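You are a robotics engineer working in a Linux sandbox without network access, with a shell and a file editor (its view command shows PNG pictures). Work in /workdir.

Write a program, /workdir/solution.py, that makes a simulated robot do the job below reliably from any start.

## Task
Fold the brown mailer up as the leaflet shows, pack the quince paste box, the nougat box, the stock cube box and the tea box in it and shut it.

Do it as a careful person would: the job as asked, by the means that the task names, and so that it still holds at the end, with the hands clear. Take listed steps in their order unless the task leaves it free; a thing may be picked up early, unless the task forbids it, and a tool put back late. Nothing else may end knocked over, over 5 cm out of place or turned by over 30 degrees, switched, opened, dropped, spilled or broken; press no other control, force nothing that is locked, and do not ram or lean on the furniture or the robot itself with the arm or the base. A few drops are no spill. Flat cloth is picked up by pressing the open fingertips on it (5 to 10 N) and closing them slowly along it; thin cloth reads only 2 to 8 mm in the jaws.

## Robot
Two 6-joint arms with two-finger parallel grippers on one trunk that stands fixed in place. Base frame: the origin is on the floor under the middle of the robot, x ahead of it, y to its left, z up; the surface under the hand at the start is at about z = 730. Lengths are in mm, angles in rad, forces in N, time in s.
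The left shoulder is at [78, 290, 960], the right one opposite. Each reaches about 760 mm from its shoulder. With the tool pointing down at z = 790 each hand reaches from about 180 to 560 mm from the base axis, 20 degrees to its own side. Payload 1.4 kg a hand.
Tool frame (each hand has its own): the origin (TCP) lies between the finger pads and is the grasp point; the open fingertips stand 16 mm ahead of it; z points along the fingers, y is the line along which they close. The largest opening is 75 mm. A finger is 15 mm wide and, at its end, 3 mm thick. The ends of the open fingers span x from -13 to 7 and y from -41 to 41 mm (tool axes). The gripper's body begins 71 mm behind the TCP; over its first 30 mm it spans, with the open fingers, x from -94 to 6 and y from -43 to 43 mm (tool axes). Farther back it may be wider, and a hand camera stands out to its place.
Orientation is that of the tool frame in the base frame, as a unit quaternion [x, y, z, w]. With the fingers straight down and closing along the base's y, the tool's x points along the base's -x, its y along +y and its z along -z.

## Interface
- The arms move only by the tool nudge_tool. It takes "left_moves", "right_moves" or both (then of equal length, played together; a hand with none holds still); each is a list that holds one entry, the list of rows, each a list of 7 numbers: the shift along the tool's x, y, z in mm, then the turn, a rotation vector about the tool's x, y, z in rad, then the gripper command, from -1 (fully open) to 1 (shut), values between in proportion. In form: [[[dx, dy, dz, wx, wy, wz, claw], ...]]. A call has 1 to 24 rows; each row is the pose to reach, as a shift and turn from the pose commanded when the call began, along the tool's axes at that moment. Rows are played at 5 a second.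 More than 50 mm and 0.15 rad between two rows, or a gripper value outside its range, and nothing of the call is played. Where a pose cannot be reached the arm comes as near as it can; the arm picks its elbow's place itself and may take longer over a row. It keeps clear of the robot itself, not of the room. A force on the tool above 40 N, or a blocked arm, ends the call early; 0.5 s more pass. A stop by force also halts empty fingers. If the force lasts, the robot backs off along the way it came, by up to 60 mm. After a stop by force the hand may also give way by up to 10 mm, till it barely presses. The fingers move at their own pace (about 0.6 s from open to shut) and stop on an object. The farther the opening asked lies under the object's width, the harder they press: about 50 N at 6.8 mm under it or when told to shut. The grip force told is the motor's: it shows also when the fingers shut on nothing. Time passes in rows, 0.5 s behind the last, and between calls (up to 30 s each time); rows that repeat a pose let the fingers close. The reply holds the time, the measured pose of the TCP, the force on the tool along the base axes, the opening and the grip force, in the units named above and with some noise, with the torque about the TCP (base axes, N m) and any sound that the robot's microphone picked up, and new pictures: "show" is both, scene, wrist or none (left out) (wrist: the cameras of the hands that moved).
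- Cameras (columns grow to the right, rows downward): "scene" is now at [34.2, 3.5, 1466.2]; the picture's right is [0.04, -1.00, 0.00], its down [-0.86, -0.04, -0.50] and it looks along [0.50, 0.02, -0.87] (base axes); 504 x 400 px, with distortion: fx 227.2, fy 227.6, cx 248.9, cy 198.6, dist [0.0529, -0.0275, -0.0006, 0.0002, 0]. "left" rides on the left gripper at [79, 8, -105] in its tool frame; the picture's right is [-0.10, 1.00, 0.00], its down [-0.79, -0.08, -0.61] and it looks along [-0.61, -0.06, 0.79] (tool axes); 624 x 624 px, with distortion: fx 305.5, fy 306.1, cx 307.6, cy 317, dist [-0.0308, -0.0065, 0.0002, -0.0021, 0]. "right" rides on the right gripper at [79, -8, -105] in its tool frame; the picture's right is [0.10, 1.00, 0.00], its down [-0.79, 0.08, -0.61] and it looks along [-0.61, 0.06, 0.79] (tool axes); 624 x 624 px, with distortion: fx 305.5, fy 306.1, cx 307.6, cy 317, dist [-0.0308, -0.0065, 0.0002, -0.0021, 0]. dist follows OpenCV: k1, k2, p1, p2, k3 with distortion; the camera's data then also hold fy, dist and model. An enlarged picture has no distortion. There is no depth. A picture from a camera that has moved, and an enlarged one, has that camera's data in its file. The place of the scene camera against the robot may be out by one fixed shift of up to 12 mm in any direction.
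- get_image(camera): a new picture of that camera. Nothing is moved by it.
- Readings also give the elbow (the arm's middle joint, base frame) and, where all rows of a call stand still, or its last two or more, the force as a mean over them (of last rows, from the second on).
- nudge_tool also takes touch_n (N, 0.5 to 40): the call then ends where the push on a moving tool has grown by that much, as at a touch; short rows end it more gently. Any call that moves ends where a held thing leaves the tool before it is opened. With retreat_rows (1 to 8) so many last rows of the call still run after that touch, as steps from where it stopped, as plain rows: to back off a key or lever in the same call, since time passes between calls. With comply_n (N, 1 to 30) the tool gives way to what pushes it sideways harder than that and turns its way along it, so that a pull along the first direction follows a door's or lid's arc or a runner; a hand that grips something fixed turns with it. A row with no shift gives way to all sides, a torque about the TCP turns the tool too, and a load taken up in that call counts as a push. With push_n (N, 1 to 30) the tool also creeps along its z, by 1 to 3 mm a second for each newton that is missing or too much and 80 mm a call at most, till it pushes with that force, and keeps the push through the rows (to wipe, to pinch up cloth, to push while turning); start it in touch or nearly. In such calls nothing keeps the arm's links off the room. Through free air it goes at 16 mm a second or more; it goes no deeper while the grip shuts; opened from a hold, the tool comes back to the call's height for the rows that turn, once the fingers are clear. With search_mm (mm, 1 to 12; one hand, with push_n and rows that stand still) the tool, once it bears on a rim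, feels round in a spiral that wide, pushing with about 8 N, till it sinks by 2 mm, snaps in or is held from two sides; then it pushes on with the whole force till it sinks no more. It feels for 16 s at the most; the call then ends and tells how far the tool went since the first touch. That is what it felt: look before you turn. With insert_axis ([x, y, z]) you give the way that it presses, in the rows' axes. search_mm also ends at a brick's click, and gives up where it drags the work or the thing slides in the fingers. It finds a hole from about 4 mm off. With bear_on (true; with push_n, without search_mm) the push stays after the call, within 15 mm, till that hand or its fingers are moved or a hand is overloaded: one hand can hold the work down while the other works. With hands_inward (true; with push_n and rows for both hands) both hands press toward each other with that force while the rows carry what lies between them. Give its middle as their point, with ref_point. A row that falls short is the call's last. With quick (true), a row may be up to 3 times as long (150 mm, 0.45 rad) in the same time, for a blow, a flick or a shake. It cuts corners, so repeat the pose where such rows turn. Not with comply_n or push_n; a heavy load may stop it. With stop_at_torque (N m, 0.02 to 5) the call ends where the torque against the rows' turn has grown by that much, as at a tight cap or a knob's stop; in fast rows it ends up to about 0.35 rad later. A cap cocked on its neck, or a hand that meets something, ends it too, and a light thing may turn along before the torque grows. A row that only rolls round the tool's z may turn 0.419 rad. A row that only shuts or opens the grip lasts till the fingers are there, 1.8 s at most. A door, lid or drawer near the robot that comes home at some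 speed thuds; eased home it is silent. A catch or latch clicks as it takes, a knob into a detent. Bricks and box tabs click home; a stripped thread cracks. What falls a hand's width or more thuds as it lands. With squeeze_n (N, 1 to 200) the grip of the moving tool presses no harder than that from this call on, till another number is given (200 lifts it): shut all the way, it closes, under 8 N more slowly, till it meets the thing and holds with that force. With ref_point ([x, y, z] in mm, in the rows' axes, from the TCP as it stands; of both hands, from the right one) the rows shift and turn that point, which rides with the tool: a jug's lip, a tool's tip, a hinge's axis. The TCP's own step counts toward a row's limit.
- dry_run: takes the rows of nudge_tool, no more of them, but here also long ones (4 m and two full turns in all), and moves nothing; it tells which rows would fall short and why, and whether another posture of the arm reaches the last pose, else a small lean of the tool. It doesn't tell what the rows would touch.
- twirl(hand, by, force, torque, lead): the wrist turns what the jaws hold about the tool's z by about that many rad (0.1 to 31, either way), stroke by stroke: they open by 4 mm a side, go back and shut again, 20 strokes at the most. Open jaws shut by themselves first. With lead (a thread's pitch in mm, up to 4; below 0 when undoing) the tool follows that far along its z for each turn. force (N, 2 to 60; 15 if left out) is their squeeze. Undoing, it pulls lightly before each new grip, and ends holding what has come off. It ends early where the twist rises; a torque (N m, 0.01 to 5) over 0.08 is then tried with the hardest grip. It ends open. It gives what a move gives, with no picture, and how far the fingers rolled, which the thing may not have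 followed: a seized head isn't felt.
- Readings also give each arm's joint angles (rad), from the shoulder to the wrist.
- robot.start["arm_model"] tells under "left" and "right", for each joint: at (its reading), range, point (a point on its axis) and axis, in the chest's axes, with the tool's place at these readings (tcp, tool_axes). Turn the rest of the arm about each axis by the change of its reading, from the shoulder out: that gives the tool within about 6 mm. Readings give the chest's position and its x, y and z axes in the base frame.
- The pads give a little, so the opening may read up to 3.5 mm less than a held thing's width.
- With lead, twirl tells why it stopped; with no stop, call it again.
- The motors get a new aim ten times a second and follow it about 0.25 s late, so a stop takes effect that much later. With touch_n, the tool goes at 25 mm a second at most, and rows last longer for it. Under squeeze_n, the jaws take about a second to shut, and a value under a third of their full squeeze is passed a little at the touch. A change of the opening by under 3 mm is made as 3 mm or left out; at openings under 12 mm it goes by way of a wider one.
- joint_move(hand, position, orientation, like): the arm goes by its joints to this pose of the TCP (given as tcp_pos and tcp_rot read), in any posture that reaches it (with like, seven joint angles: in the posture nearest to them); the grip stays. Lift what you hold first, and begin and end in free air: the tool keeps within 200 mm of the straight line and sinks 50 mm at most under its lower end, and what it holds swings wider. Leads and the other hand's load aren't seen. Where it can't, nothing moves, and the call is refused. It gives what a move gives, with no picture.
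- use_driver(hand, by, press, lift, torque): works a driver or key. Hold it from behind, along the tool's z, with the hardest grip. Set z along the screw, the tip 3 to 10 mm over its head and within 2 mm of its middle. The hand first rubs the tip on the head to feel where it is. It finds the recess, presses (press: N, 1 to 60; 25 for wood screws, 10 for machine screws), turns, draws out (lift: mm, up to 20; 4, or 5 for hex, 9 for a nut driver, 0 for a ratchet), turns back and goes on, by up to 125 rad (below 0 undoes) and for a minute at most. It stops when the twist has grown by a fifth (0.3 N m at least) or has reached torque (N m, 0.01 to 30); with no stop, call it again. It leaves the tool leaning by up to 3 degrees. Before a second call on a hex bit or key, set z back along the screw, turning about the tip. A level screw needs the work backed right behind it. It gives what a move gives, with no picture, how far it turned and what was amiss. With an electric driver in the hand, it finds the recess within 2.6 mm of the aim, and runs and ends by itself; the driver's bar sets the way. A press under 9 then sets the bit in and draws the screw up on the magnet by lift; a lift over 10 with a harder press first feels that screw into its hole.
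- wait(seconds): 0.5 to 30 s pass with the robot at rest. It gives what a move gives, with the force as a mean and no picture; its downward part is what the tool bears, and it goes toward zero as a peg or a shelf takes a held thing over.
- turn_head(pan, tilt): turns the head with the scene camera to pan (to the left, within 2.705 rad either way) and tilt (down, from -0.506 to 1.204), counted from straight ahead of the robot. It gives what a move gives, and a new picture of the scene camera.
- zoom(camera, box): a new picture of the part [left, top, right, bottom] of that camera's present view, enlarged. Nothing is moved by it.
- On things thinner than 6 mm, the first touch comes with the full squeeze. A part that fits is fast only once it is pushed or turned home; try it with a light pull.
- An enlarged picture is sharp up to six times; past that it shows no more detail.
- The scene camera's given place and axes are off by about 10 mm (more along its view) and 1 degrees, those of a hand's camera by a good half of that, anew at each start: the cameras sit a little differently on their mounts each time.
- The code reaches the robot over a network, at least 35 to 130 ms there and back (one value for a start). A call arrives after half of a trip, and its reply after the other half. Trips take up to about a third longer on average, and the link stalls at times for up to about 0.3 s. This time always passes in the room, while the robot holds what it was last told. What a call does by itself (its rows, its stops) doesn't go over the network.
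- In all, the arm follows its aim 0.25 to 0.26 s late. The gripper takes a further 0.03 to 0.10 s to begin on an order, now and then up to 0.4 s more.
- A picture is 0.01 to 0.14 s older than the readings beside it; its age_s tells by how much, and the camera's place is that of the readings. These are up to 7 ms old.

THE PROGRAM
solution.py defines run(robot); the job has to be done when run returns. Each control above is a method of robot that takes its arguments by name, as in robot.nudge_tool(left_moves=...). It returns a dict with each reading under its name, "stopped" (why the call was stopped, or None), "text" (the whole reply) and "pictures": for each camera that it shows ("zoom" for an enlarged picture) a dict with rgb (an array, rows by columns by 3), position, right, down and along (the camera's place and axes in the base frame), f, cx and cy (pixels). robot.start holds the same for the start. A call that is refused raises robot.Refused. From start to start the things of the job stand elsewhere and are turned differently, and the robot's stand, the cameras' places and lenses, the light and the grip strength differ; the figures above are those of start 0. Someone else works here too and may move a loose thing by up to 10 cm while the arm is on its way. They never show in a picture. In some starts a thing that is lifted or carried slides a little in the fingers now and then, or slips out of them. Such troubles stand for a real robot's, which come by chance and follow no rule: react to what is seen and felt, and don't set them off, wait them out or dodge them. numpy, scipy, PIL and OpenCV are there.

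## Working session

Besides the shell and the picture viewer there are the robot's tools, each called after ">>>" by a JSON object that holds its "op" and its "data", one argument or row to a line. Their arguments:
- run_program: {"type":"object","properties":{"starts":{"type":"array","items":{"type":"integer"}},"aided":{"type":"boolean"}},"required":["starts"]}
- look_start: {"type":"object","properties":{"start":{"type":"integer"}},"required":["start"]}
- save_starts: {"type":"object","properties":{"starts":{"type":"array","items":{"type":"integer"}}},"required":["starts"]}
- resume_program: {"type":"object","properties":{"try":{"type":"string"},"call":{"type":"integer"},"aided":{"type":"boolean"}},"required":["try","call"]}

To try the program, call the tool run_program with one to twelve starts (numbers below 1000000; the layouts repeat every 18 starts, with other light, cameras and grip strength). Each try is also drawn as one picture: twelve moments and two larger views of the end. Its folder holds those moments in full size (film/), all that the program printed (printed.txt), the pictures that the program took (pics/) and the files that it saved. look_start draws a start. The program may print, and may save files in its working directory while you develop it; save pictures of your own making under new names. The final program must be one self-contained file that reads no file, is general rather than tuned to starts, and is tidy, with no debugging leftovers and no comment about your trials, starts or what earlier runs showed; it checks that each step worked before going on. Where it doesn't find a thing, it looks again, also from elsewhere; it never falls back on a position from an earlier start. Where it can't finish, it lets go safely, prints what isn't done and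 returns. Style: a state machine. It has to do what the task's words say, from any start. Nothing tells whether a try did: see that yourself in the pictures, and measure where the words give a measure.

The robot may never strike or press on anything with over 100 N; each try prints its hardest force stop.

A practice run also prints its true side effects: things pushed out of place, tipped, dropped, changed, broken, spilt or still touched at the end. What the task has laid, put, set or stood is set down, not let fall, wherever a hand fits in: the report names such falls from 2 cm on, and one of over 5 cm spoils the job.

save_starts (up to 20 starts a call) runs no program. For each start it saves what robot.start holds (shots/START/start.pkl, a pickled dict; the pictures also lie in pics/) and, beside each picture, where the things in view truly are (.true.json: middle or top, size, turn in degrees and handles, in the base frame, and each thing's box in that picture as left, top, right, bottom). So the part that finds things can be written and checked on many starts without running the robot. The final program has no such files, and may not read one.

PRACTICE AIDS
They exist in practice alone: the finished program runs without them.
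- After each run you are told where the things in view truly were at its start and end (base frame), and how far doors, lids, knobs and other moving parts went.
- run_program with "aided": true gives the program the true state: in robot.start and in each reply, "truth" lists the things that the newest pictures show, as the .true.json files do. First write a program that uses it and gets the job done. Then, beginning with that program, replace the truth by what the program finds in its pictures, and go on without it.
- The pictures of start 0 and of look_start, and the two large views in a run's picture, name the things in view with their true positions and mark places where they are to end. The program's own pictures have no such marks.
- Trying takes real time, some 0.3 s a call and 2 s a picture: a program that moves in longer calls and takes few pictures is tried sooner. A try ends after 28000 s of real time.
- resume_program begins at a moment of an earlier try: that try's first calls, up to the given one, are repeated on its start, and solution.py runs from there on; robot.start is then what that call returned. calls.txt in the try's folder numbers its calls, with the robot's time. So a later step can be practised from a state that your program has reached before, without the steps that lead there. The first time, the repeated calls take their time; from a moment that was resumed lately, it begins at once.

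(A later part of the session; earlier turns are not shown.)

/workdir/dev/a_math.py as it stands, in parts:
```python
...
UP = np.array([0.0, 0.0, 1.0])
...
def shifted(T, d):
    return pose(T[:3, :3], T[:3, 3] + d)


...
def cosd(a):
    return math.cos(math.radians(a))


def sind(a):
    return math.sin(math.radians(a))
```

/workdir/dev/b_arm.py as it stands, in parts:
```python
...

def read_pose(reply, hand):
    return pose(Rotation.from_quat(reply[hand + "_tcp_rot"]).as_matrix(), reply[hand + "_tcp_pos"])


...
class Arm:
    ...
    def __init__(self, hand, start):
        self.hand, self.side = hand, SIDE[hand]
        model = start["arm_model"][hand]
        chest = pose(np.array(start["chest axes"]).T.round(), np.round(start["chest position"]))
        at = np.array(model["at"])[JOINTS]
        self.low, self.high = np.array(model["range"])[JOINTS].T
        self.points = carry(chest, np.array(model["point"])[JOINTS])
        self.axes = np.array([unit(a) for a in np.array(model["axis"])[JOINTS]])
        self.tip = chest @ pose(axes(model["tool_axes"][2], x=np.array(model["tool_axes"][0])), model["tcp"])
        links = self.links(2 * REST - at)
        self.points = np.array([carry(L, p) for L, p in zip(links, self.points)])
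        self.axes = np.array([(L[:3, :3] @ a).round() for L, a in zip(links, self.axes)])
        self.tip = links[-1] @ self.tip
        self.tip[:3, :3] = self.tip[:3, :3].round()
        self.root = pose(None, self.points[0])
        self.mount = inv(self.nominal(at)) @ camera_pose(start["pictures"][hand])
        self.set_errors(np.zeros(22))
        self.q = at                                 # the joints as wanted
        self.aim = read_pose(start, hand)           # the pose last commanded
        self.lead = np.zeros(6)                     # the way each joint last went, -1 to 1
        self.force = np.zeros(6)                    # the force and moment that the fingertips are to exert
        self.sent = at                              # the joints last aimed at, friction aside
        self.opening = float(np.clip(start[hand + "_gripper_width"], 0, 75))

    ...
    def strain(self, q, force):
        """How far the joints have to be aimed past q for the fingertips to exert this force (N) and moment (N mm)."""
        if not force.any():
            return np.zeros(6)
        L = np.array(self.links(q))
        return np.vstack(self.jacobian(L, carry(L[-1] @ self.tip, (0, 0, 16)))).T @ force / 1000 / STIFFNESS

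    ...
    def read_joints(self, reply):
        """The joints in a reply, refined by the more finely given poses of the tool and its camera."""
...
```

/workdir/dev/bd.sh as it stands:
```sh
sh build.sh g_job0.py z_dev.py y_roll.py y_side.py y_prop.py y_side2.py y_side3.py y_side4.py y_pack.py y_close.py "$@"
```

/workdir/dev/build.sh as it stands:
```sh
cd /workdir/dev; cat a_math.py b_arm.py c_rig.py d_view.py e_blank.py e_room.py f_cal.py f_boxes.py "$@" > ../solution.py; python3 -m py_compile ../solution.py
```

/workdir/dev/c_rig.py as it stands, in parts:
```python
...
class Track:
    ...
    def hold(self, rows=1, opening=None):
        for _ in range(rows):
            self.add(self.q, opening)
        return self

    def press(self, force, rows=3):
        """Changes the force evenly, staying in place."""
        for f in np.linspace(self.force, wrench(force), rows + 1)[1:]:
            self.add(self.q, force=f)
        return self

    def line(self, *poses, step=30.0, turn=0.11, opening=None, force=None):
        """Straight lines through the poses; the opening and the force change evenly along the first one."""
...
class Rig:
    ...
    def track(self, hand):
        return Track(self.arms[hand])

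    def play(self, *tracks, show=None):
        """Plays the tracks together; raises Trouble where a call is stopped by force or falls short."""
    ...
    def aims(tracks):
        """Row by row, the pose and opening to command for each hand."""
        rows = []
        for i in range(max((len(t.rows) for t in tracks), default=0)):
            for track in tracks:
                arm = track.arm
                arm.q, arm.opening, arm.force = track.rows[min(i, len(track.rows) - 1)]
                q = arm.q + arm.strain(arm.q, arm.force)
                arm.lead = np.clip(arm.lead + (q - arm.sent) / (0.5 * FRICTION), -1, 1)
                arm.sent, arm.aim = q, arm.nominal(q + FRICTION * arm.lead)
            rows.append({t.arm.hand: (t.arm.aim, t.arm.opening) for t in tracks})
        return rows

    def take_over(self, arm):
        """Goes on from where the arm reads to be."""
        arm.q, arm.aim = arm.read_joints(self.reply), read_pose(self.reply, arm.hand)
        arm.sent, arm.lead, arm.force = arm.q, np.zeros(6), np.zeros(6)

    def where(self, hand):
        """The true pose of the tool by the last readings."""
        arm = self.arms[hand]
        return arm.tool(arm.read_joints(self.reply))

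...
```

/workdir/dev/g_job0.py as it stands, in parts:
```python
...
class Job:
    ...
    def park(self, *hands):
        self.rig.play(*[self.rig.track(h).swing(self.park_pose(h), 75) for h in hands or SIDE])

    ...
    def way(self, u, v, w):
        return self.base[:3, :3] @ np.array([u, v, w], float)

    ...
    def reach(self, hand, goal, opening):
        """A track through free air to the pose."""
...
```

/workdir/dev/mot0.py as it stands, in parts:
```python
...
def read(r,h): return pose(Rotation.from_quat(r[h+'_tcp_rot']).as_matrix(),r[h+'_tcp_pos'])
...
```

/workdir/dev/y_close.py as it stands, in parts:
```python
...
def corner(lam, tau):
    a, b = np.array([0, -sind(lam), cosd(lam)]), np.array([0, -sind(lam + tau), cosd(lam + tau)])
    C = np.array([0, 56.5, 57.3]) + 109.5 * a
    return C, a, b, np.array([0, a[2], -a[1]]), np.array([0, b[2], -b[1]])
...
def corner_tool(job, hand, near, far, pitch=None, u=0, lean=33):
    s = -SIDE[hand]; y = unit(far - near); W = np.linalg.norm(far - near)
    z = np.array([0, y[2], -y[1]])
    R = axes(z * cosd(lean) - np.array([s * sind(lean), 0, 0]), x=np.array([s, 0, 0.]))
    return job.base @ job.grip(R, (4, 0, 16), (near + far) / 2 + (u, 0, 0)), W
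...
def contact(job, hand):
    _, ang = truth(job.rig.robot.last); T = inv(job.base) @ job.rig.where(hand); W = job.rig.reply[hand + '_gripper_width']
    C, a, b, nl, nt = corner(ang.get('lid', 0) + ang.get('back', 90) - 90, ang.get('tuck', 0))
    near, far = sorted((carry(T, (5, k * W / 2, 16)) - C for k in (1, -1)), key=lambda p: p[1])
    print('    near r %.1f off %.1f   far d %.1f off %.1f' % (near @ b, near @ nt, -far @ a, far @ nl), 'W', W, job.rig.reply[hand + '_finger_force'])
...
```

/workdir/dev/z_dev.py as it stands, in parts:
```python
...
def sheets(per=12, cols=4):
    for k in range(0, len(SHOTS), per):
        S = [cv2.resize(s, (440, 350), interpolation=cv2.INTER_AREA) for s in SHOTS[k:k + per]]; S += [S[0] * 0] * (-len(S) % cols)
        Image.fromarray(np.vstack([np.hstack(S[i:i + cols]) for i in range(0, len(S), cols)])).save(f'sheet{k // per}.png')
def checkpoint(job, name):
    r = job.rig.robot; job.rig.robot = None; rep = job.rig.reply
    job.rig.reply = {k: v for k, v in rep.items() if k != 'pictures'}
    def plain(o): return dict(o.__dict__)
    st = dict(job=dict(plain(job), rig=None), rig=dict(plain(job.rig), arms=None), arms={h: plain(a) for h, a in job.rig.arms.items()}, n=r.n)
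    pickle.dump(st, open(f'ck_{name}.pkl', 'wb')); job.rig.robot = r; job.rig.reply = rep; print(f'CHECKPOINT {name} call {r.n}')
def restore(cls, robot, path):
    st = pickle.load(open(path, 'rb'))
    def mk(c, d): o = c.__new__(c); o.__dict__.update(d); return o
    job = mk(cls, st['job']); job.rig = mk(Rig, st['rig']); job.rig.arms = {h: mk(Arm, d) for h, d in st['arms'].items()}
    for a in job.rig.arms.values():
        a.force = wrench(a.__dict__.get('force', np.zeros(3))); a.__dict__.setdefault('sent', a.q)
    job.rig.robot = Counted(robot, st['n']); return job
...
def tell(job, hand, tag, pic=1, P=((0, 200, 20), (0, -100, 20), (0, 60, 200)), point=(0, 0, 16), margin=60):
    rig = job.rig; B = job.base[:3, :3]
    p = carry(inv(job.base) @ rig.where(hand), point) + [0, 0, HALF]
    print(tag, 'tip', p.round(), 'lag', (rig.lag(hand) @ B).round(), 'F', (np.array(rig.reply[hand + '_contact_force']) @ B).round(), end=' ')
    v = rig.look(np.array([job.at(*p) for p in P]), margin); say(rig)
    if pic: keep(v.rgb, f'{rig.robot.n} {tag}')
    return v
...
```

>>> {"op": "resume_program", "data": {
  "try": "063_start11",
  "call": 297,
  "aided": true
}}

```text
start 11: the program ran to its end; ended at 645 s after 40 calls; force stops 0; side effects: none; picture: runs/065_start11/film.png
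truly, at the start (base frame, mm): brown mailer middle [392.0, 9.0, 731.0], turned -80.0 degrees; quince paste box middle [584.0, 423.0, 739.0], turned 153.0 degrees; brown mailer inside top [396.0, 10.0, 733.0], turned -80.0 degrees; nougat box middle [426.0, -305.0, 739.0], turned -129.0 degrees; stock cube box middle [591.0, 259.0, 739.0], turned -99.0 degrees; tea box middle [580.0, -180.0, 739.0], turned -139.0 degrees; brown mailer left inner wall middle [360.0, 197.0, 731.0], turned to 0.0 degrees (shut 90.0, open 0.0); brown mailer left wall top middle [365.0, 166.0, 731.0], turned to 0.0 degrees (shut 90.0, open 0.0); brown mailer left outer wall middle [370.0, 135.0, 731.0], turned to -0.0 degrees (shut 90.0, open 0.0); brown mailer left front ear middle [289.0, 113.0, 731.0], turned to -0.0 degrees (shut 90.0, open 0.0); brown mailer left back ear middle [454.0, 142.0, 731.0], turned to 0.0 degrees (shut 90.0, open 0.0); brown mailer right front ear middle [330.0, -123.0, 731.0], turned to -0.0 degrees (shut 90.0, open 0.0); brown mailer front wall middle [309.0, -5.0, 731.0], turned to 0.0 degrees (shut 90.0, open 0.0); brown mailer right outer wall middle [414.0, -116.0, 731.0], turned to -0.0 degrees (shut 90.0, open 0.0); brown mailer left lid wing middle [541.0, 145.0, 731.0], turned to 0.0 degrees (shut 90.0, open 0.0); brown mailer right wall top middle [419.0, -147.0, 731.0], turned to 0.0 degrees (shut 90.0, open 0.0)
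truly, at the end (base frame, mm): brown mailer middle [333.0, -3.0, 731.0], turned -93.0 degrees; quince paste box middle [332.0, 31.0, 742.0], turned 177.0 degrees; brown mailer inside top [337.0, -3.0, 733.0], turned -93.0 degrees; nougat box middle [310.0, 0.0, 761.0], turned -96.0 degrees; stock cube box middle [352.0, -24.0, 761.0], turned 84.0 degrees; tea box middle [336.0, -41.0, 742.0], turned 177.0 degrees; brown mailer right lid wing middle [368.0, -93.0, 845.0], turned to 87.2 degrees (shut 90.0, open 0.0); brown mailer right wall top middle [329.0, -98.0, 789.0], turned to 81.8 degrees (shut 90.0, open 0.0); brown mailer left lid wing middle [376.0, 83.0, 845.0], turned to 86.9 degrees (shut 90.0, open 0.0); brown mailer left wall top middle [337.0, 92.0, 789.0], turned to 81.2 degrees (shut 90.0, open 0.0); brown mailer right outer wall middle [329.0, -102.0, 760.0], turned to 89.6 degrees (shut 90.0, open 0.0); brown mailer right inner wall middle [329.0, -94.0, 761.0], turned to 97.4 degrees (shut 90.0, open 0.0); brown mailer left outer wall middle [337.0, 95.0, 760.0], turned to 89.6 degrees (shut 90.0, open 0.0); brown mailer left inner wall middle [337.0, 88.0, 762.0], turned to 98.0 degrees (shut 90.0, open 0.0)
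truly, parts that move: brown mailer left inner wall turns from 90 (shut) to 0 (open) degrees: 0 at the start, 0 to 98.1 on the way, 98 at the end; brown mailer left wall top turns from 90 (shut) to 0 (open) degrees: 0 at the start, 0 to 81.2 on the way, 81.2 at the end; brown mailer left outer wall turns from 90 (shut) to 0 (open) degrees: -0 at the start, -0 to 89.6 on the way, 89.6 at the end; brown mailer left front ear turns from 90 (shut) to 0 (open) degrees: -0 at the start, -0 to 89.5 on the way, 89.5 at the end; brown mailer left back ear turns from 90 (shut) to 0 (open) degrees: 0 at the start, 0 to 0 on the way, 0 at the end; brown mailer right front ear turns from 90 (shut) to 0 (open) degrees: -0 at the start, -0 to 89.5 on the way, 89.5 at the end; brown mailer front wall turns from 90 (shut) to 0 (open) degrees: 0 at the start, 0 to 91 on the way, 89.5 at the end; brown mailer right outer wall turns from 90 (shut) to 0 (open) degrees: -0 at the start, -0 to 89.6 on the way, 89.6 at the end
 -90.0 0 back=91 front=89 Lwing=87 lid=16 Rwing=87 tuck=86
    near r 33.1 off 1.3   far d 11.7 off 14.9 W 50.2 0.5
press109 tip [  1.  29. 140.] lag [ 5.  7. -8.] F [-2.  2.  2.] [311]  [409.0, 4.0, 731.0] -90.0 0 back=90 front=89 Lwing=87 lid=2 Rwing=87 tuck=108
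    near r 56.6 off -12.4   far d 30.6 off 0.8 W 50.6 2.2
CHECKPOINT corner call 311
lid20 tip [ -2.  21. 138.] lag [ 2. 13.  0.] F [-0.  3.  6.] [313]  [401.0, 4.0, 731.0] -90.0 0 back=90 front=89 Lwing=87 Rwing=87 tuck=112
    near r 66.8 off -9.2   far d 32.2 off -10.2 W 48.6 22.4
   <314> stopped in row 6 (right hand): the held thing left the tool; the commanded pose is now the measured one
lid40 tip [  3. -13. 109.] lag [ 6.  2. -5.] F [-3.  4.  1.] [316]  [376.0, 4.0, 731.0] -91.0 0 back=91 front=90 Lwing=87 lid=9 Rwing=87 tuck=90
    near r 83.2 off -50.7   far d 48.8 off -34.4 W 48.6 6.3
lid55 tip [  3. -24.  96.] lag [6. 2. 2.] F [1. 0. 4.] [318]  [376.0, 4.0, 731.0] -91.0 0 back=91 front=90 Lwing=87 lid=24 Rwing=87 tuck=92
    near r 82.3 off -42.1   far d 42.5 off -32.1 W 48.6 5.6
lid62 tip [  1. -27.  87.] lag [4. 3. 4.] F [ 1. -1.  6.] [320]  [376.0, 6.0, 731.0] -91.0 0 back=91 front=90 Lwing=87 lid=32 Rwing=87 tuck=95
    near r 81.9 off -37.4   far d 41.6 off -30.3 W 48.4 5.5
lid68 tip [ -0. -30.  79.] lag [3. 2. 5.] F [2. 1. 6.] [322]  [376.0, 6.0, 731.0] -91.0 0 back=91 front=90 Lwing=87 lid=38 Rwing=87 tuck=96
    near r 80.8 off -34.3   far d 40.1 off -28.6 W 48.4 4.6
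CHECKPOINT entered call 322
down69 tip [ -1. -27.  83.] lag [2. 7. 7.] F [ 1. -1.  4.] [324]  [376.0, 6.0, 731.0] -91.0 0 back=91 front=90 Lwing=87 lid=34 Rwing=87 tuck=96
down71 tip [ -2. -19.  93.] lag [ 1. 18. 12.] F [ 2. -1.  7.] [326]  [376.0, 6.0, 731.0] -91.0 0 back=91 front=90 Lwing=87 lid=17 Rwing=87 tuck=97
down75 tip [ -2.  -7. 101.] lag [ 2. 31. 18.] F [ 4. -1. 12.] [328]  [376.0, 6.0, 731.0] -91.0 0 back=90 front=90 Lwing=87 lid=2 Rwing=87 tuck=98
down82 tip [ -2.  -2. 102.] lag [ 1. 36. 26.] F [ 4. -1. 18.] [330]  [376.0, 6.0, 732.0] -91.0 0 back=90 front=90 Lwing=87 Rwing=87 tuck=98
down90 tip [-3.  4. 99.] lag [ 1. 43. 33.] F [ 5. -0. 20.] [332]  [377.0, 7.0, 742.0] -91.0 11 back=89 front=90 Lwing=87 lid=13 Rwing=87 tuck=97
CHECKPOINT down call 332
free tip [  4. -39. 166.] lag [  7.   3. -10.] F [ 1. -0. -5.] [334]  [333.0, -2.0, 778.0] -92.0 7 back=89 Lwing=87 lid=-18 Rwing=87 tuck=95
end tip [ 470. -114.  214.] lag [-3.  2.  0.] F [2. 4. 2.] [337]  [333.0, -3.0, 731.0] -93.0 0 Lwing=87 Rwing=87
```

View /workdir/runs/065_start11/sheet0.png

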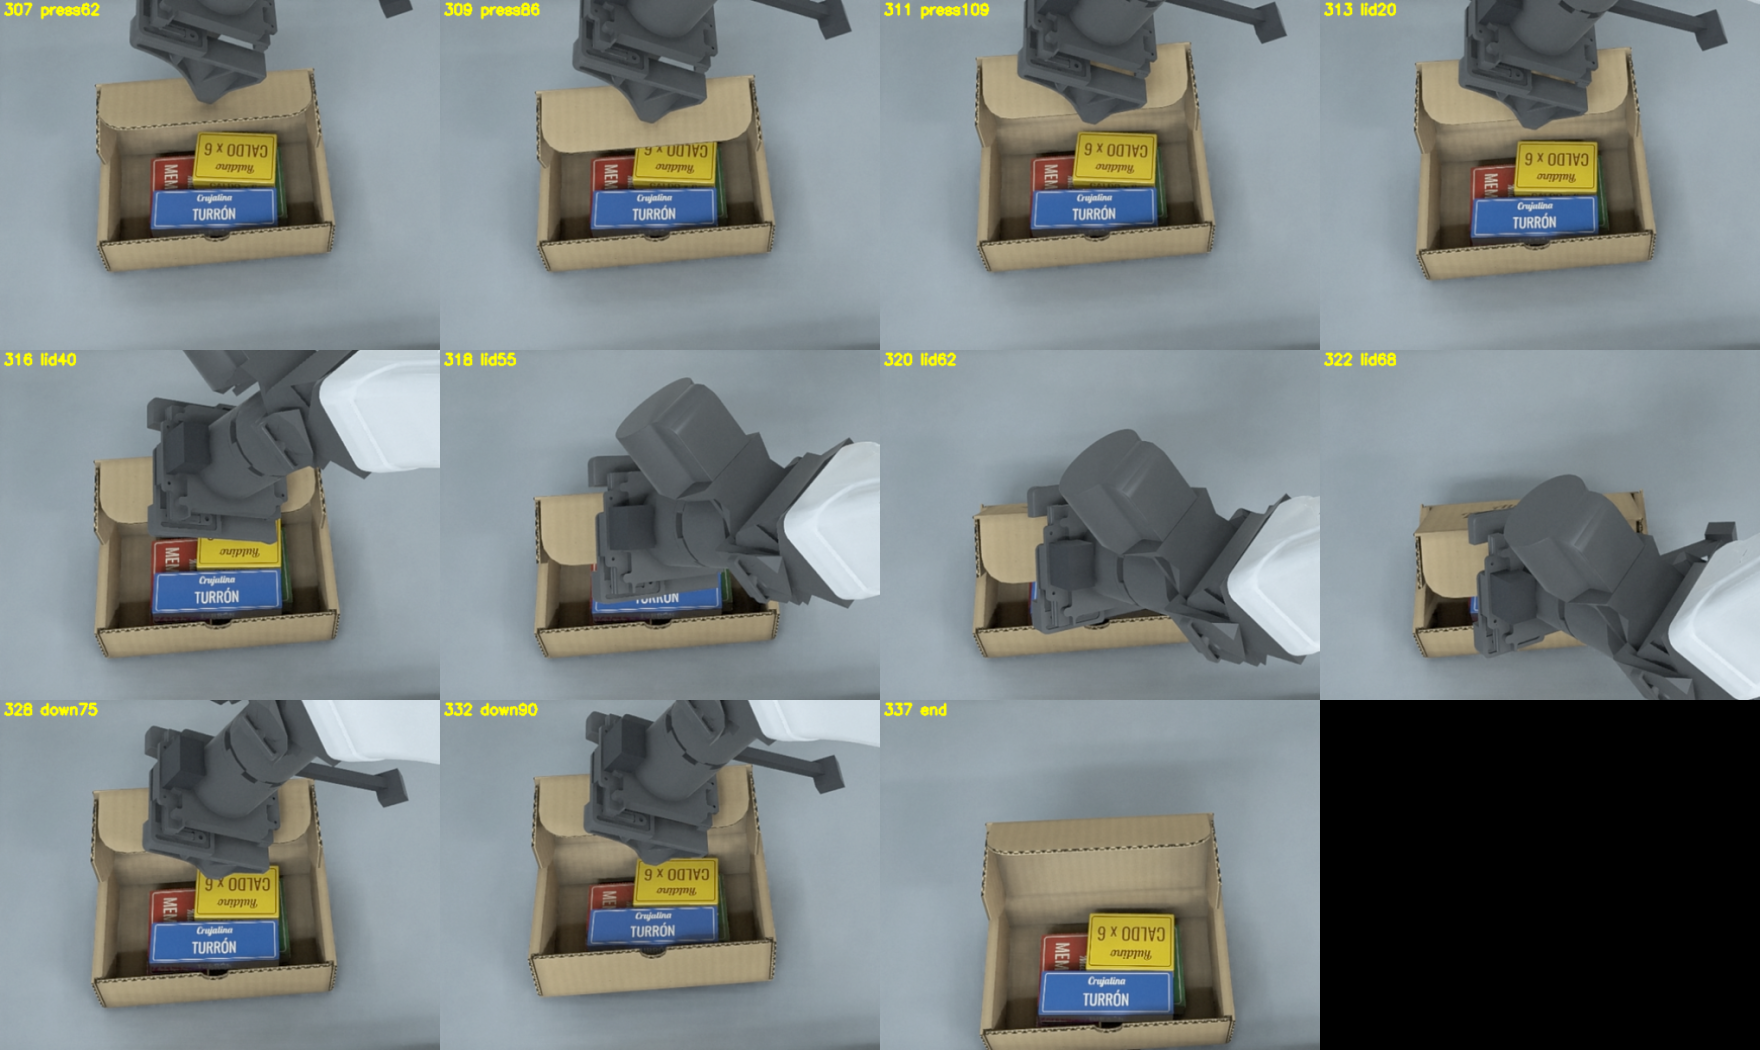

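```bash
cd /workdir; head -9 runs/065_start11/printed.txt | cut -c1-220
```

```text
tuck 2.2
tuck tip [ 10.  38. 167.] lag [ 4.  2. -4.] F [-0. -0.  5.] [302]  [410.0, 4.0, 731.0] -91.0 0 back=89 front=89 Lwing=87 Rwing=88 tuck=86
out tip [ 31.  10. 225.] lag [2. 0. 1.] F [-1.  3. -1.] [304]  [409.0, 4.0, 731.0] -90.0 0 back=90 front=89 Lwing=87 Rwing=88 tuck=42
CHECKPOINT tuck call 304
press62 tip [ -2.  21. 179.] lag [ 1.  1. -4.] F [-2.  3.  2.] [307]  [409.0, 4.0, 731.0] -90.0 0 back=91 front=89 Lwing=87 lid=13 Rwing=87 tuck=61
    near r 35.3 off 2.3   far d -6.8 off 18.6 W 49.9 0.0
press86 tip [  0.  17. 159.] lag [ 3. -0. -5.] F [ 0. -2.  4.] [309]  [409.0, 4.0, 731.0] -90.0 0 back=91 front=89 Lwing=87 lid=16 Rwing=87 tuck=86
    near r 33.1 off 1.3   far d 11.7 off 14.9 W 50.2 0.5
press109 tip [  1.  29. 140.] lag [ 5.  7. -8.] F [-2.  2.  2.] [311]  [409.0, 4.0, 731.0] -90.0 0 back=90 front=89 Lwing=87 lid=2 Rwing=87 tuck=108
```

```bash
cd /workdir/dev; python3 - <<'EOF'
s=open('c_rig.py').read()
s=s.replace("q = arm.q + arm.strain(arm.q, arm.force)\n","q = arm.q + arm.strain(arm.q, arm.force) + arm.trim\n")
s=s.replace("arm.sent, arm.lead, arm.force = arm.q, np.zeros(6), np.zeros(6)","arm.sent, arm.lead, arm.force, arm.trim = arm.q, np.zeros(6), np.zeros(6), np.zeros(6)")
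s=s.replace('''    def where(self, hand):''','''    def correct(self, hand, gain=0.7):
        """From the next row on, aims the joints past their goals by a share of what they last fell short."""
        arm = self.arms[hand]
        arm.trim = np.clip(arm.trim + gain * (arm.q - arm.read_joints(self.reply)), -TRIM, TRIM)

    def where(self, hand):''')
open('c_rig.py','w').write(s)
s=open('b_arm.py').read()
s=s.replace("        self.sent = at ","        self.trim = np.zeros(6)                     # what is added to the joints' aims for a lasting shortfall\n        self.sent = at ")
s=s.replace("\n\ndef read_pose","TRIM = np.array([0.02, 0.02, 0.02, 0.06, 0.06, 0.04])        # the most that is added to it for a shortfall\n\n\ndef read_pose",1)
open('b_arm.py','w').write(s)
s=open('z_dev.py').read()
s=s.replace("a.__dict__.setdefault('sent', a.q)","a.__dict__.setdefault('sent', a.q); a.__dict__.setdefault('trim', np.zeros(6))")
open('z_dev.py','w').write(s)
EOF
sed -n 1,14p b_arm.py
cat >> y_close.py <<'EOF'
def on_corner(job, hand, lam, tau, r=39, clear=0, off=0, peak=86):
    """Pose, opening and load of a hand with one fingertip on the tuck and the other behind the lid."""
    rest = 0.57 * peak - 6; C, a, b, nl, nt = corner(lam, tau)
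    near = C + r * b + (1.4 + off) * nt
    d2 = -r * cosd(lam + tau) / cosd(lam)
    far = C - min(d2, 66) * a + 1.4 * nl
    if d2 <= 66: far = far + (0, (far[2] - near[2]) * math.tan(math.radians(lam)) + clear, near[2] - far[2])
    Fn = 220 / r * np.clip((tau - rest) / (peak - rest), 0, 1)
    Ff = 0 if clear else max(0, min(240, 17 * lam) - Fn * (r + 109.5 * cosd(tau))) / (109.5 - min(d2, 66))
    if clear: far = near + (0, max(far[1] - near[1], 46), 0)
    M = np.cross((near - far) / 2, -Fn * nt + Ff * nl)
    return *corner_tool(job, hand, near, far), np.r_[job.way(*(-Fn * nt - Ff * nl)), job.way(*M)]
def shut(job, hand, goal=109):
    rig = job.rig
    A, W, _ = on_corner(job, hand, 0, 43, clear=8, off=8)
    rig.play(job.reach(hand, shifted(A, UP * 20), W).line(A, step=10))
    for part in (((1, 45, 8), (5, 50, 8), (10, 56, 8), (13, 62, 8)), ((15, 68, 8), (16, 74, 7), (16, 80, 6), (16, 86, 4)), ((16, 92, 0), (17, 97, 0), (19, 101, 0)),
                 ((22, 104, 0), (26, 106, 0), (30, 107, 0)), ((35, 108, 0), (40, 108, 0), (45, 108, 0)), ((49, goal, 0), (53, goal, 0)), ((56, goal, 0), (59, goal, 0)), ((62, goal, 0), (65, goal, 0)), ((67, goal, 0), (69, goal, 0))):
        t = rig.track(hand)
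        for lam, tau, clear in part:
            T, W, F = on_corner(job, hand, lam, tau, clear=clear); t.line(T, opening=W, step=5, force=F)
        rig.play(t.hold(1)); tell(job, hand, f'{lam},{tau}', 1, BOX); contact(job, hand); rig.correct(hand)
    checkpoint(job, 'entered')
    rig.arms[hand].trim *= 0
    for lam, pitch, F in ((70, 80, 5), (73, 95, 8), (77, 100, 9), (83, 100, 10), (90, 100, 12)):
        C, a, b, nl, nt = corner(lam, 90); far = C - 62 * a + 1.4 * nl
        T, W = corner_tool(job, hand, far - 72 * np.array([0, sind(pitch), cosd(pitch)]), far)
        rig.play(rig.track(hand).line(T, opening=W, step=4, force=(0, 0, -F)).hold(1)); tell(job, hand, f'down{lam}', lam in (77, 90), BOX)
    checkpoint(job, 'down')
    rig.play(rig.track(hand).press((0, 0, 0)).line(shifted(T, UP * 15), step=4).line(shifted(T, job.way(0, 0, 110)))); tell(job, hand, 'free', 0, BOX)
EOF
cat > x35.py <<'EOF'
def run(robot):
    global BOX
    job = restore(Job, robot, '/workdir/runs/065_start11/ck_tuck.pkl'); rig = job.rig
    BOX = ((-120, -60, 0), (120, -60, 0), (120, 60, 0), (-120, 60, 0), (0, 60, 150))
    HIDE.extend(['ear', 'inner', 'outer', 'top', 'wing'])
    try:
        shut(job, 'right')
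        job.angles.update(lid=90, tuck=90); job.park('right'); rig.robot.wait(seconds=5); tell(job, 'right', 'end', 1, BOX)
    finally:
        sheets()
EOF
sh bd.sh x35.py
```

```text
# ---------------------------------------------------------------- one arm

JOINTS = [0, 1, 3, 4, 5, 6]
REST = np.array([0, 0, np.pi / 2, 0, np.pi / 2, 0])
LINK_MASS = np.array([0.15, 1.47, 0.98, 0.46, 0.35, 0.75])
LINK_CENTRE = np.array([[10, 0, 21], [20, 0, 173], [150, 0, 359], [325, 0, 411], [350, 0, 365], [430, 0, 361.0]])
FLEX = np.radians([0, 0.08, 0, 0.52, 0.9, 0])       # give of each joint under gravity, per N m
STIFFNESS = np.array([80, 80, 80, 10, 10, 10.0])    # of the motors, in N m per rad
FRICTION = np.radians([0.18, 0.55, 0.42, 0.32, 0.42, 0.3])   # how far each joint trails its aim
TRIM = np.array([0.02, 0.02, 0.02, 0.06, 0.06, 0.04])        # the most that is added to it for a shortfall


def read_pose(reply, hand):
```

>>> {"op": "resume_program", "data": {
  "try": "065_start11",
  "call": 304,
  "aided": true
}}

```text
start 11: the program ran to its end; ended at 642 s after 34 calls; force stops 0; side effects: none; picture: runs/066_start11/film.png
truly, at the start (base frame, mm): brown mailer middle [392.0, 9.0, 731.0], turned -80.0 degrees; quince paste box middle [584.0, 423.0, 739.0], turned 153.0 degrees; brown mailer inside top [396.0, 10.0, 733.0], turned -80.0 degrees; nougat box middle [426.0, -305.0, 739.0], turned -129.0 degrees; stock cube box middle [591.0, 259.0, 739.0], turned -99.0 degrees; tea box middle [580.0, -180.0, 739.0], turned -139.0 degrees; brown mailer left inner wall middle [360.0, 197.0, 731.0], turned to 0.0 degrees (shut 90.0, open 0.0); brown mailer left wall top middle [365.0, 166.0, 731.0], turned to 0.0 degrees (shut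 90.0, open 0.0); brown mailer left outer wall middle [370.0, 135.0, 731.0], turned to -0.0 degrees (shut 90.0, open 0.0); brown mailer left front ear middle [289.0, 113.0, 731.0], turned to -0.0 degrees (shut 90.0, open 0.0); brown mailer left back ear middle [454.0, 142.0, 731.0], turned to 0.0 degrees (shut 90.0, open 0.0); brown mailer right front ear middle [330.0, -123.0, 731.0], turned to -0.0 degrees (shut 90.0, open 0.0); brown mailer front wall middle [309.0, -5.0, 731.0], turned to 0.0 degrees (shut 90.0, open 0.0); brown mailer right outer wall middle [414.0, -116.0, 731.0], turned to -0.0 degrees (shut 90.0, open 0.0); brown mailer left lid wing middle [541.0, 145.0, 731.0], turned to 0.0 degrees (shut 90.0, open 0.0); brown mailer right wall top middle [419.0, -147.0, 731.0], turned to 0.0 degrees (shut 90.0, open 0.0)
truly, at the end (base frame, mm): quince paste box middle [418.0, 42.0, 742.0], turned 179.0 degrees; brown mailer inside top [423.0, 7.0, 733.0], turned -91.0 degrees; nougat box middle [395.0, 9.0, 761.0], turned -94.0 degrees; stock cube box middle [443.0, -13.0, 761.0], turned 82.0 degrees; brown mailer left wall top middle [420.0, 102.0, 789.0], turned to 81.2 degrees (shut 90.0, open 0.0); brown mailer left outer wall middle [420.0, 106.0, 760.0], turned to 89.6 degrees (shut 90.0, open 0.0); brown mailer left inner wall middle [420.0, 98.0, 762.0], turned to 98.0 degrees (shut 90.0, open 0.0); brown mailer left lid wing middle [421.0, 94.0, 765.0], turned to 88.9 degrees (shut 90.0, open 0.0); brown mailer right wall top middle [418.0, -88.0, 789.0], turned to 81.4 degrees (shut 90.0, open 0.0)
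truly, parts that move: brown mailer left inner wall turns from 90 (shut) to 0 (open) degrees: 0 at the start, 0 to 98 on the way, 98 at the end; brown mailer left wall top turns from 90 (shut) to 0 (open) degrees: 0 at the start, 0 to 81.2 on the way, 81.2 at the end; brown mailer left outer wall turns from 90 (shut) to 0 (open) degrees: -0 at the start, -0 to 89.6 on the way, 89.6 at the end; brown mailer left front ear turns from 90 (shut) to 0 (open) degrees: -0 at the start, -0 to -0 on the way, -0 at the end; brown mailer left back ear turns from 90 (shut) to 0 (open) degrees: 0 at the start, 0 to 0 on the way, 0 at the end; brown mailer right front ear turns from 90 (shut) to 0 (open) degrees: -0 at the start, -0 to 89.5 on the way, 89.5 at the end; brown mailer front wall turns from 90 (shut) to 0 (open) degrees: 0 at the start, 0 to 89.4 on the way, 89.1 at the end; brown mailer right outer wall turns from 90 (shut) to 0 (open) degrees: -0 at the start, -0 to 89.6 on the way, 89.6 at the end
ck=91 front=89 lid=15 tuck=61
    near r 31.9 off 2.5   far d -4.9 off 17.5 W 46.0 0.1
16,86 tip [  1.  12. 158.] lag [ 4.  1. -2.] F [-1. -1.  6.] [309]  [409.0, 4.0, 731.0] -90.0 0 back=91 front=89 lid=19 tuck=84
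    near r 30.0 off 1.5   far d 11.7 off 13.6 W 46.2 0.7
19,101 tip [ -1.   1. 144.] lag [ 2. -6. -2.] F [ 2. -1.  6.] [311]  [409.0, 4.0, 731.0] -90.0 0 back=91 front=89 lid=26 tuck=96
    near r 30.2 off 2.6   far d 21.3 off 6.9 W 42.5 0.5
30,107 tip [  1.  -9. 123.] lag [ 4. -5. -5.] F [-1.  0.  4.] [313]  [409.0, 4.0, 731.0] -90.0 0 back=91 front=89 lid=38 tuck=105
    near r 30.0 off 2.3   far d 35.2 off 5.3 W 45.8 1.1
45,108 tip [ -4.  -4. 108.] lag [-1.  8.  4.] F [ 1. -2.  4.] [315]  [420.0, 7.0, 731.0] -91.0 0 back=91 front=89 lid=42 tuck=106
    near r 36.6 off -6.4   far d 52.5 off 8.2 W 55.2 0.5
53,109 tip [-5. -5. 95.] lag [-2.  7.  5.] F [ 1. -2.  6.] [317]  [420.0, 7.0, 731.0] -91.0 0 back=91 front=89 lid=47 tuck=107
    near r 41.5 off -6.4   far d 64.5 off 6.5 W 64.2 1.7
59,109 tip [-6. -3. 83.] lag [-2. 10.  1.] F [-0.  1.  4.] [319]  [420.0, 7.0, 731.0] -91.0 0 back=91 front=89 lid=54 tuck=113
    near r 44.9 off -6.0   far d 74.1 off 6.0 W 68.4 1.9
65,109 tip [-6. -6. 77.] lag [-3.  9.  2.] F [-2.  3.  2.] [321]  [420.0, 7.0, 731.0] -91.0 0 back=91 front=89 lid=59 tuck=115
    near r 45.8 off -4.8   far d 72.6 off 4.6 W 66.0 2.2
69,109 tip [ -6. -10.  75.] lag [-2.  7.  5.] F [-2.  2.  2.] [323]  [420.0, 7.0, 731.0] -91.0 0 back=91 front=89 lid=61 tuck=111
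    near r 46.2 off -4.9   far d 69.4 off 3.9 W 66.0 2.4
CHECKPOINT entered call 323
down70 tip [ -5. -12.  75.] lag [-2. 11.  2.] F [-1.  1.  4.] [325]  [419.0, 7.0, 731.0] -91.0 0 back=91 front=89 lid=61 tuck=105
down73 tip [ -3. -15.  73.] lag [ 0.  8. -6.] F [-0. -1.  5.] [327]  [419.0, 7.0, 731.0] -91.0 0 back=91 front=89 lid=77 tuck=100
down77 tip [ -2. -16.  68.] lag [  1.   8. -11.] F [ 1. -2.  5.] [329]  [419.0, 7.0, 731.0] -91.0 0 back=91 front=89 lid=88 tuck=92
down83 tip [ -2. -16.  64.] lag [  1.   9. -10.] F [-1.  1.  8.] [331]  [419.0, 7.0, 731.0] -91.0 0 back=91 front=89 lid=91 tuck=88
down90 tip [ -1. -16.  63.] lag [ 2.  9. -5.] F [-0. -1. 10.] [333]  [419.0, 7.0, 731.0] -91.0 0 back=91 front=89 lid=91 tuck=88
CHECKPOINT down call 333
free tip [ -1. -28. 176.] lag [ 3. -2. -3.] F [ 0. -1. -1.] [335]  [419.0, 7.0, 731.0] -91.0 0 back=91 front=89 lid=91 tuck=88
end tip [ 477. -115.  215.] lag [ 3. -0.  1.] F [-0.  1. -0.] [338]  [419.0, 7.0, 731.0] -91.0 0
```

View /workdir/runs/066_start11/sheet0.png

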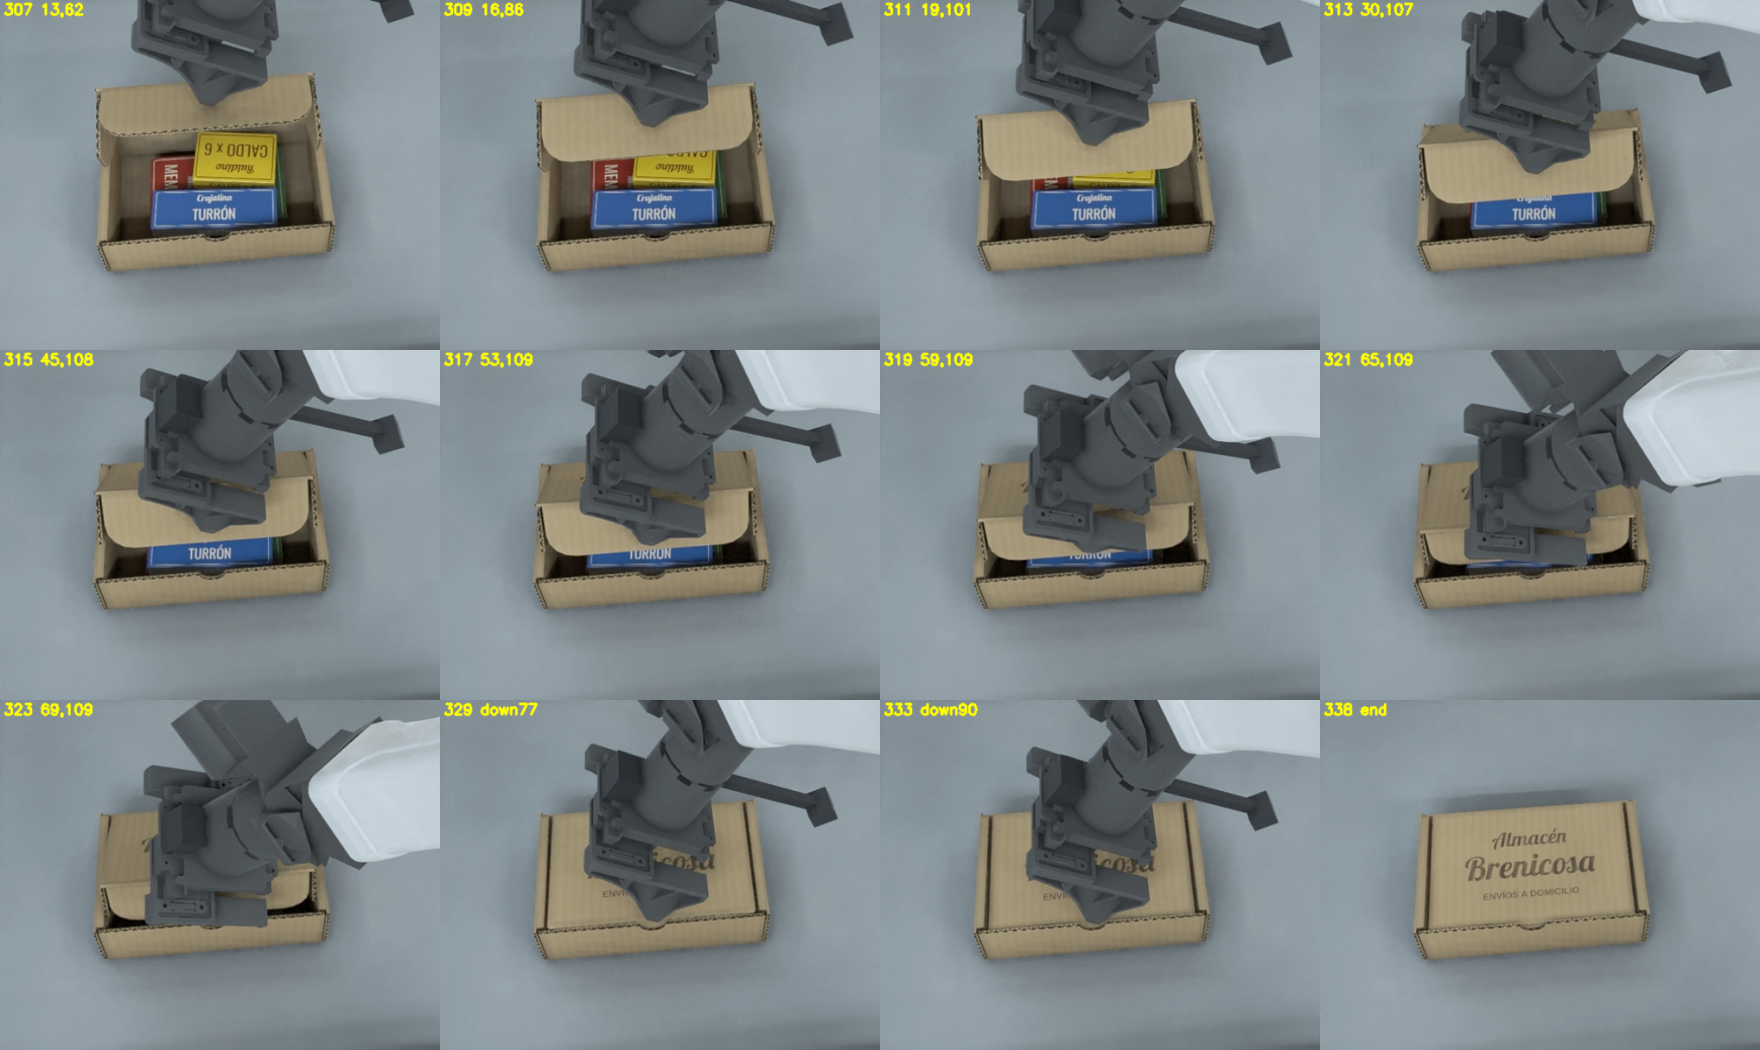

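```bash
cd /workdir/dev; cat >> y_close.py <<'EOF'
def follow(job, hand, parts, pic=1, **k):
    rig = job.rig
    for part in parts:
        t = rig.track(hand)
        for lam, tau, clear, r in part:
            T, W, F = on_corner(job, hand, lam, tau, r=r, clear=clear, **k); t.line(T, opening=W, step=5, force=F)
        rig.play(t.hold(1)); tell(job, hand, f'{lam},{tau}', pic, BOX); contact(job, hand)
def shut(job, hand, goal=112, top=150):
    rig = job.rig
    A, W, _ = on_corner(job, hand, 0, 43, r=44, clear=8, off=8)
    rig.play(job.reach(hand, shifted(A, UP * 20), W).line(A, step=10))
    follow(job, hand, (((1, 45, 8, 44), (6, 50, 8, 44), (11, 56, 8, 44), (14, 62, 8, 44), (16, 68, 8, 44), (17, 74, 7, 43), (17, 80, 6, 42), (17, 86, 4, 41)),
                       ((16, 92, 0, 40), (15, 98, 0, 39), (14, 104, 0, 38)),
                       [(np.interp(tau, (104, 130), (14, 8)), tau, 0, 37) for tau in np.linspace(110, top, 6)]))
    checkpoint(job, 'squeezed')
    follow(job, hand, ([(lam, np.interp(lam, (12, 36), (top, goal)), 0, 37) for lam in (14, 18, 22, 26, 30, 35, 40)], [(lam, goal, 0, 37) for lam in (45, 50, 54, 58)], [(lam, goal, 0, 37) for lam in (61, 64)], [(lam, goal, 0, 37) for lam in (67, 70)]), peak=top)
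    checkpoint(job, 'entered')
    for lam, pitch, F in ((72, 80, 5), (75, 92, 6), (78, 100, 7), (83, 100, 8), (90, 100, 10)):
        C, a, b, nl, nt = corner(lam, 90); far = C - 62 * a + 1.4 * nl
        T, W = corner_tool(job, hand, far - 68 * np.array([0, sind(pitch), cosd(pitch)]), far)
        rig.play(rig.track(hand).line(T, opening=W, step=4, force=(0, 0, -F)).hold(1)); tell(job, hand, f'down{lam}', lam in (75, 90), BOX)
    checkpoint(job, 'down')
    rig.play(rig.track(hand).press((0, 0, 0)).line(shifted(T, UP * 15), step=4).line(shifted(T, job.way(0, 0, 110)))); tell(job, hand, 'free', 0, BOX)
EOF
sed -i 's/rig.robot.wait(seconds=5)/rig.robot.wait(seconds=30)/' x35.py; sh bd.sh x35.py
```

```text
(no output)
```

>>> {"op": "resume_program", "data": {
  "try": "065_start11",
  "call": 304,
  "aided": true
}}

```text
start 11: the program ran to its end; ended at 669 s after 30 calls; force stops 0; side effects: none; picture: runs/067_start11/film.png
truly, at the start (base frame, mm): brown mailer middle [392.0, 9.0, 731.0], turned -80.0 degrees; quince paste box middle [584.0, 423.0, 739.0], turned 153.0 degrees; brown mailer inside top [396.0, 10.0, 733.0], turned -80.0 degrees; nougat box middle [426.0, -305.0, 739.0], turned -129.0 degrees; stock cube box middle [591.0, 259.0, 739.0], turned -99.0 degrees; tea box middle [580.0, -180.0, 739.0], turned -139.0 degrees; brown mailer left inner wall middle [360.0, 197.0, 731.0], turned to 0.0 degrees (shut 90.0, open 0.0); brown mailer left wall top middle [365.0, 166.0, 731.0], turned to 0.0 degrees (shut 90.0, open 0.0); brown mailer left outer wall middle [370.0, 135.0, 731.0], turned to -0.0 degrees (shut 90.0, open 0.0); brown mailer left front ear middle [289.0, 113.0, 731.0], turned to -0.0 degrees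 (shut 90.0, open 0.0); brown mailer left back ear middle [454.0, 142.0, 731.0], turned to 0.0 degrees (shut 90.0, open 0.0); brown mailer right front ear middle [330.0, -123.0, 731.0], turned to -0.0 degrees (shut 90.0, open 0.0); brown mailer front wall middle [309.0, -5.0, 731.0], turned to 0.0 degrees (shut 90.0, open 0.0); brown mailer right outer wall middle [414.0, -116.0, 731.0], turned to -0.0 degrees (shut 90.0, open 0.0); brown mailer left lid wing middle [541.0, 145.0, 731.0], turned to 0.0 degrees (shut 90.0, open 0.0); brown mailer right wall top middle [419.0, -147.0, 731.0], turned to 0.0 degrees (shut 90.0, open 0.0)
truly, at the end (base frame, mm): brown mailer middle [374.0, -1.0, 731.0], turned -94.0 degrees; quince paste box middle [376.0, 34.0, 742.0], turned 175.0 degrees; brown mailer inside top [378.0, -1.0, 733.0], turned -94.0 degrees; nougat box middle [352.0, 3.0, 761.0], turned -98.0 degrees; stock cube box middle [396.0, -22.0, 761.0], turned 79.0 degrees; tea box middle [377.0, -38.0, 742.0], turned 175.0 degrees; brown mailer right lid wing middle [395.0, -90.0, 841.0], turned to 87.4 degrees (shut 90.0, open 0.0); brown mailer left lid wing middle [407.0, 85.0, 841.0], turned to 87.2 degrees (shut 90.0, open 0.0); brown mailer left wall top middle [380.0, 94.0, 789.0], turned to 81.2 degrees (shut 90.0, open 0.0); brown mailer right wall top middle [367.0, -96.0, 789.0], turned to 81.6 degrees (shut 90.0, open 0.0); brown mailer right outer wall middle [367.0, -99.0, 760.0], turned to 89.6 degrees (shut 90.0, open 0.0); brown mailer left outer wall middle [380.0, 98.0, 760.0], turned to 89.6 degrees (shut 90.0, open 0.0); brown mailer left inner wall middle [380.0, 91.0, 762.0], turned to 98.0 degrees (shut 90.0, open 0.0); brown mailer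 right inner wall middle [367.0, -92.0, 761.0], turned to 97.6 degrees (shut 90.0, open 0.0)
truly, parts that move: brown mailer left inner wall turns from 90 (shut) to 0 (open) degrees: 0 at the start, 0 to 98 on the way, 98 at the end; brown mailer left wall top turns from 90 (shut) to 0 (open) degrees: 0 at the start, 0 to 81.2 on the way, 81.2 at the end; brown mailer left outer wall turns from 90 (shut) to 0 (open) degrees: -0 at the start, -0 to 89.6 on the way, 89.6 at the end; brown mailer left front ear turns from 90 (shut) to 0 (open) degrees: -0 at the start, -0 to 89.5 on the way, 89.5 at the end; brown mailer left back ear turns from 90 (shut) to 0 (open) degrees: 0 at the start, 0 to 89.5 on the way, 89.5 at the end; brown mailer right front ear turns from 90 (shut) to 0 (open) degrees: -0 at the start, -0 to -0 on the way, -0 at the end; brown mailer front wall turns from 90 (shut) to 0 (open) degrees: 0 at the start, 0 to 89.5 on the way, 89.5 at the end; brown mailer right outer wall turns from 90 (shut) to 0 (open) degrees: -0 at the start, -0 to 89.6 on the way, 89.6 at the end
17,86 tip [  0.  10. 154.] lag [ 4.  2. -4.] F [ 0. -2.  5.] [307]  [409.0, 4.0, 731.0] -90.0 0 back=91 front=89 lid=18 tuck=90
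    near r 36.2 off 1.5   far d 14.6 off 9.3 W 48.2 0.0
14,104 tip [  0.  11. 143.] lag [ 3. -5. -7.] F [-1. -2.  4.] [309]  [409.0, 4.0, 731.0] -90.0 0 back=91 front=89 lid=17 tuck=110
    near r 37.9 off 2.2   far d 23.9 off -0.0 W 38.7 0.9
8.0,150.0 tip [ -1.  26. 139.] lag [  2. -10.   3.] F [ 3. -3.  4.] [311]  [409.0, 4.0, 731.0] -90.0 0 back=91 front=89 lid=13 tuck=146
    near r 31.6 off 3.1   far d 30.0 off -0.8 W 20.5 2.0
CHECKPOINT squeezed call 311
40,112.0 tip [ -2.   4. 117.] lag [ 1. 12.  4.] F [-1.  4.  4.] [313]  [404.0, 4.0, 731.0] -91.0 0 back=91 front=89 lid=19 tuck=128
    near r 59.9 off 6.7   far d 45.9 off -7.6 W 45.8 2.6
58,112 tip [-2.  0. 98.] lag [ 1. 11. 14.] F [ 1.  1. 10.] [315]  [400.0, 4.0, 731.0] -92.0 0 back=91 front=89 lid=16 tuck=95
    near r 77.9 off -44.5   far d 65.0 off -12.0 W 63.1 0.1
64,112 tip [-2. -4. 92.] lag [ 1. 10. 16.] F [ 2. -1. 12.] [317]  [400.0, 4.0, 731.0] -92.0 0 back=91 front=89 lid=22 tuck=95
    near r 78.0 off -43.5   far d 64.4 off -11.9 W 63.4 0.9
70,112 tip [-1. -7. 87.] lag [ 2.  8. 17.] F [ 4. -4. 13.] [319]  [401.0, 4.0, 731.0] -92.0 0 back=91 front=89 lid=28 tuck=96
    near r 77.6 off -42.4   far d 63.5 off -11.3 W 63.4 0.9
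CHECKPOINT entered call 319
down72 tip [-2. -7. 88.] lag [ 2. 14. 17.] F [ 4. -4. 12.] [321]  [401.0, 4.0, 731.0] -92.0 0 back=90 front=89 lid=26 tuck=90
down75 tip [-2. -1. 97.] lag [ 1. 21. 21.] F [ 3. -4. 15.] [323]  [401.0, 4.0, 732.0] -92.0 0 back=90 front=90 lid=17 tuck=90
down78 tip [ -2.   5. 101.] lag [ 1. 26. 24.] F [ 2. -3. 16.] [325]  [401.0, 4.0, 732.0] -92.0 0 back=90 front=90 lid=11 tuck=90
down83 tip [ -2.   5. 101.] lag [ 1. 26. 27.] F [ 2. -1. 21.] [327]  [401.0, 4.0, 732.0] -92.0 0 back=90 front=90 lid=11 tuck=90
down90 tip [ -3.   6. 100.] lag [ 1. 29. 32.] F [ 3. -2. 23.] [329]  [401.0, 4.0, 734.0] -92.0 2 back=89 front=90 lid=15 tuck=90
CHECKPOINT down call 329
free tip [ -1. -23. 176.] lag [ 2.  1. -2.] F [ 1.  0. -1.] [331]  [374.0, -1.0, 731.0] -94.0 0 back=90 front=90 lid=8 tuck=72
end tip [ 474. -115.  213.] lag [ 0. -0. -1.] F [1. 3. 2.] [334]  [374.0, -1.0, 731.0] -94.0 0
```

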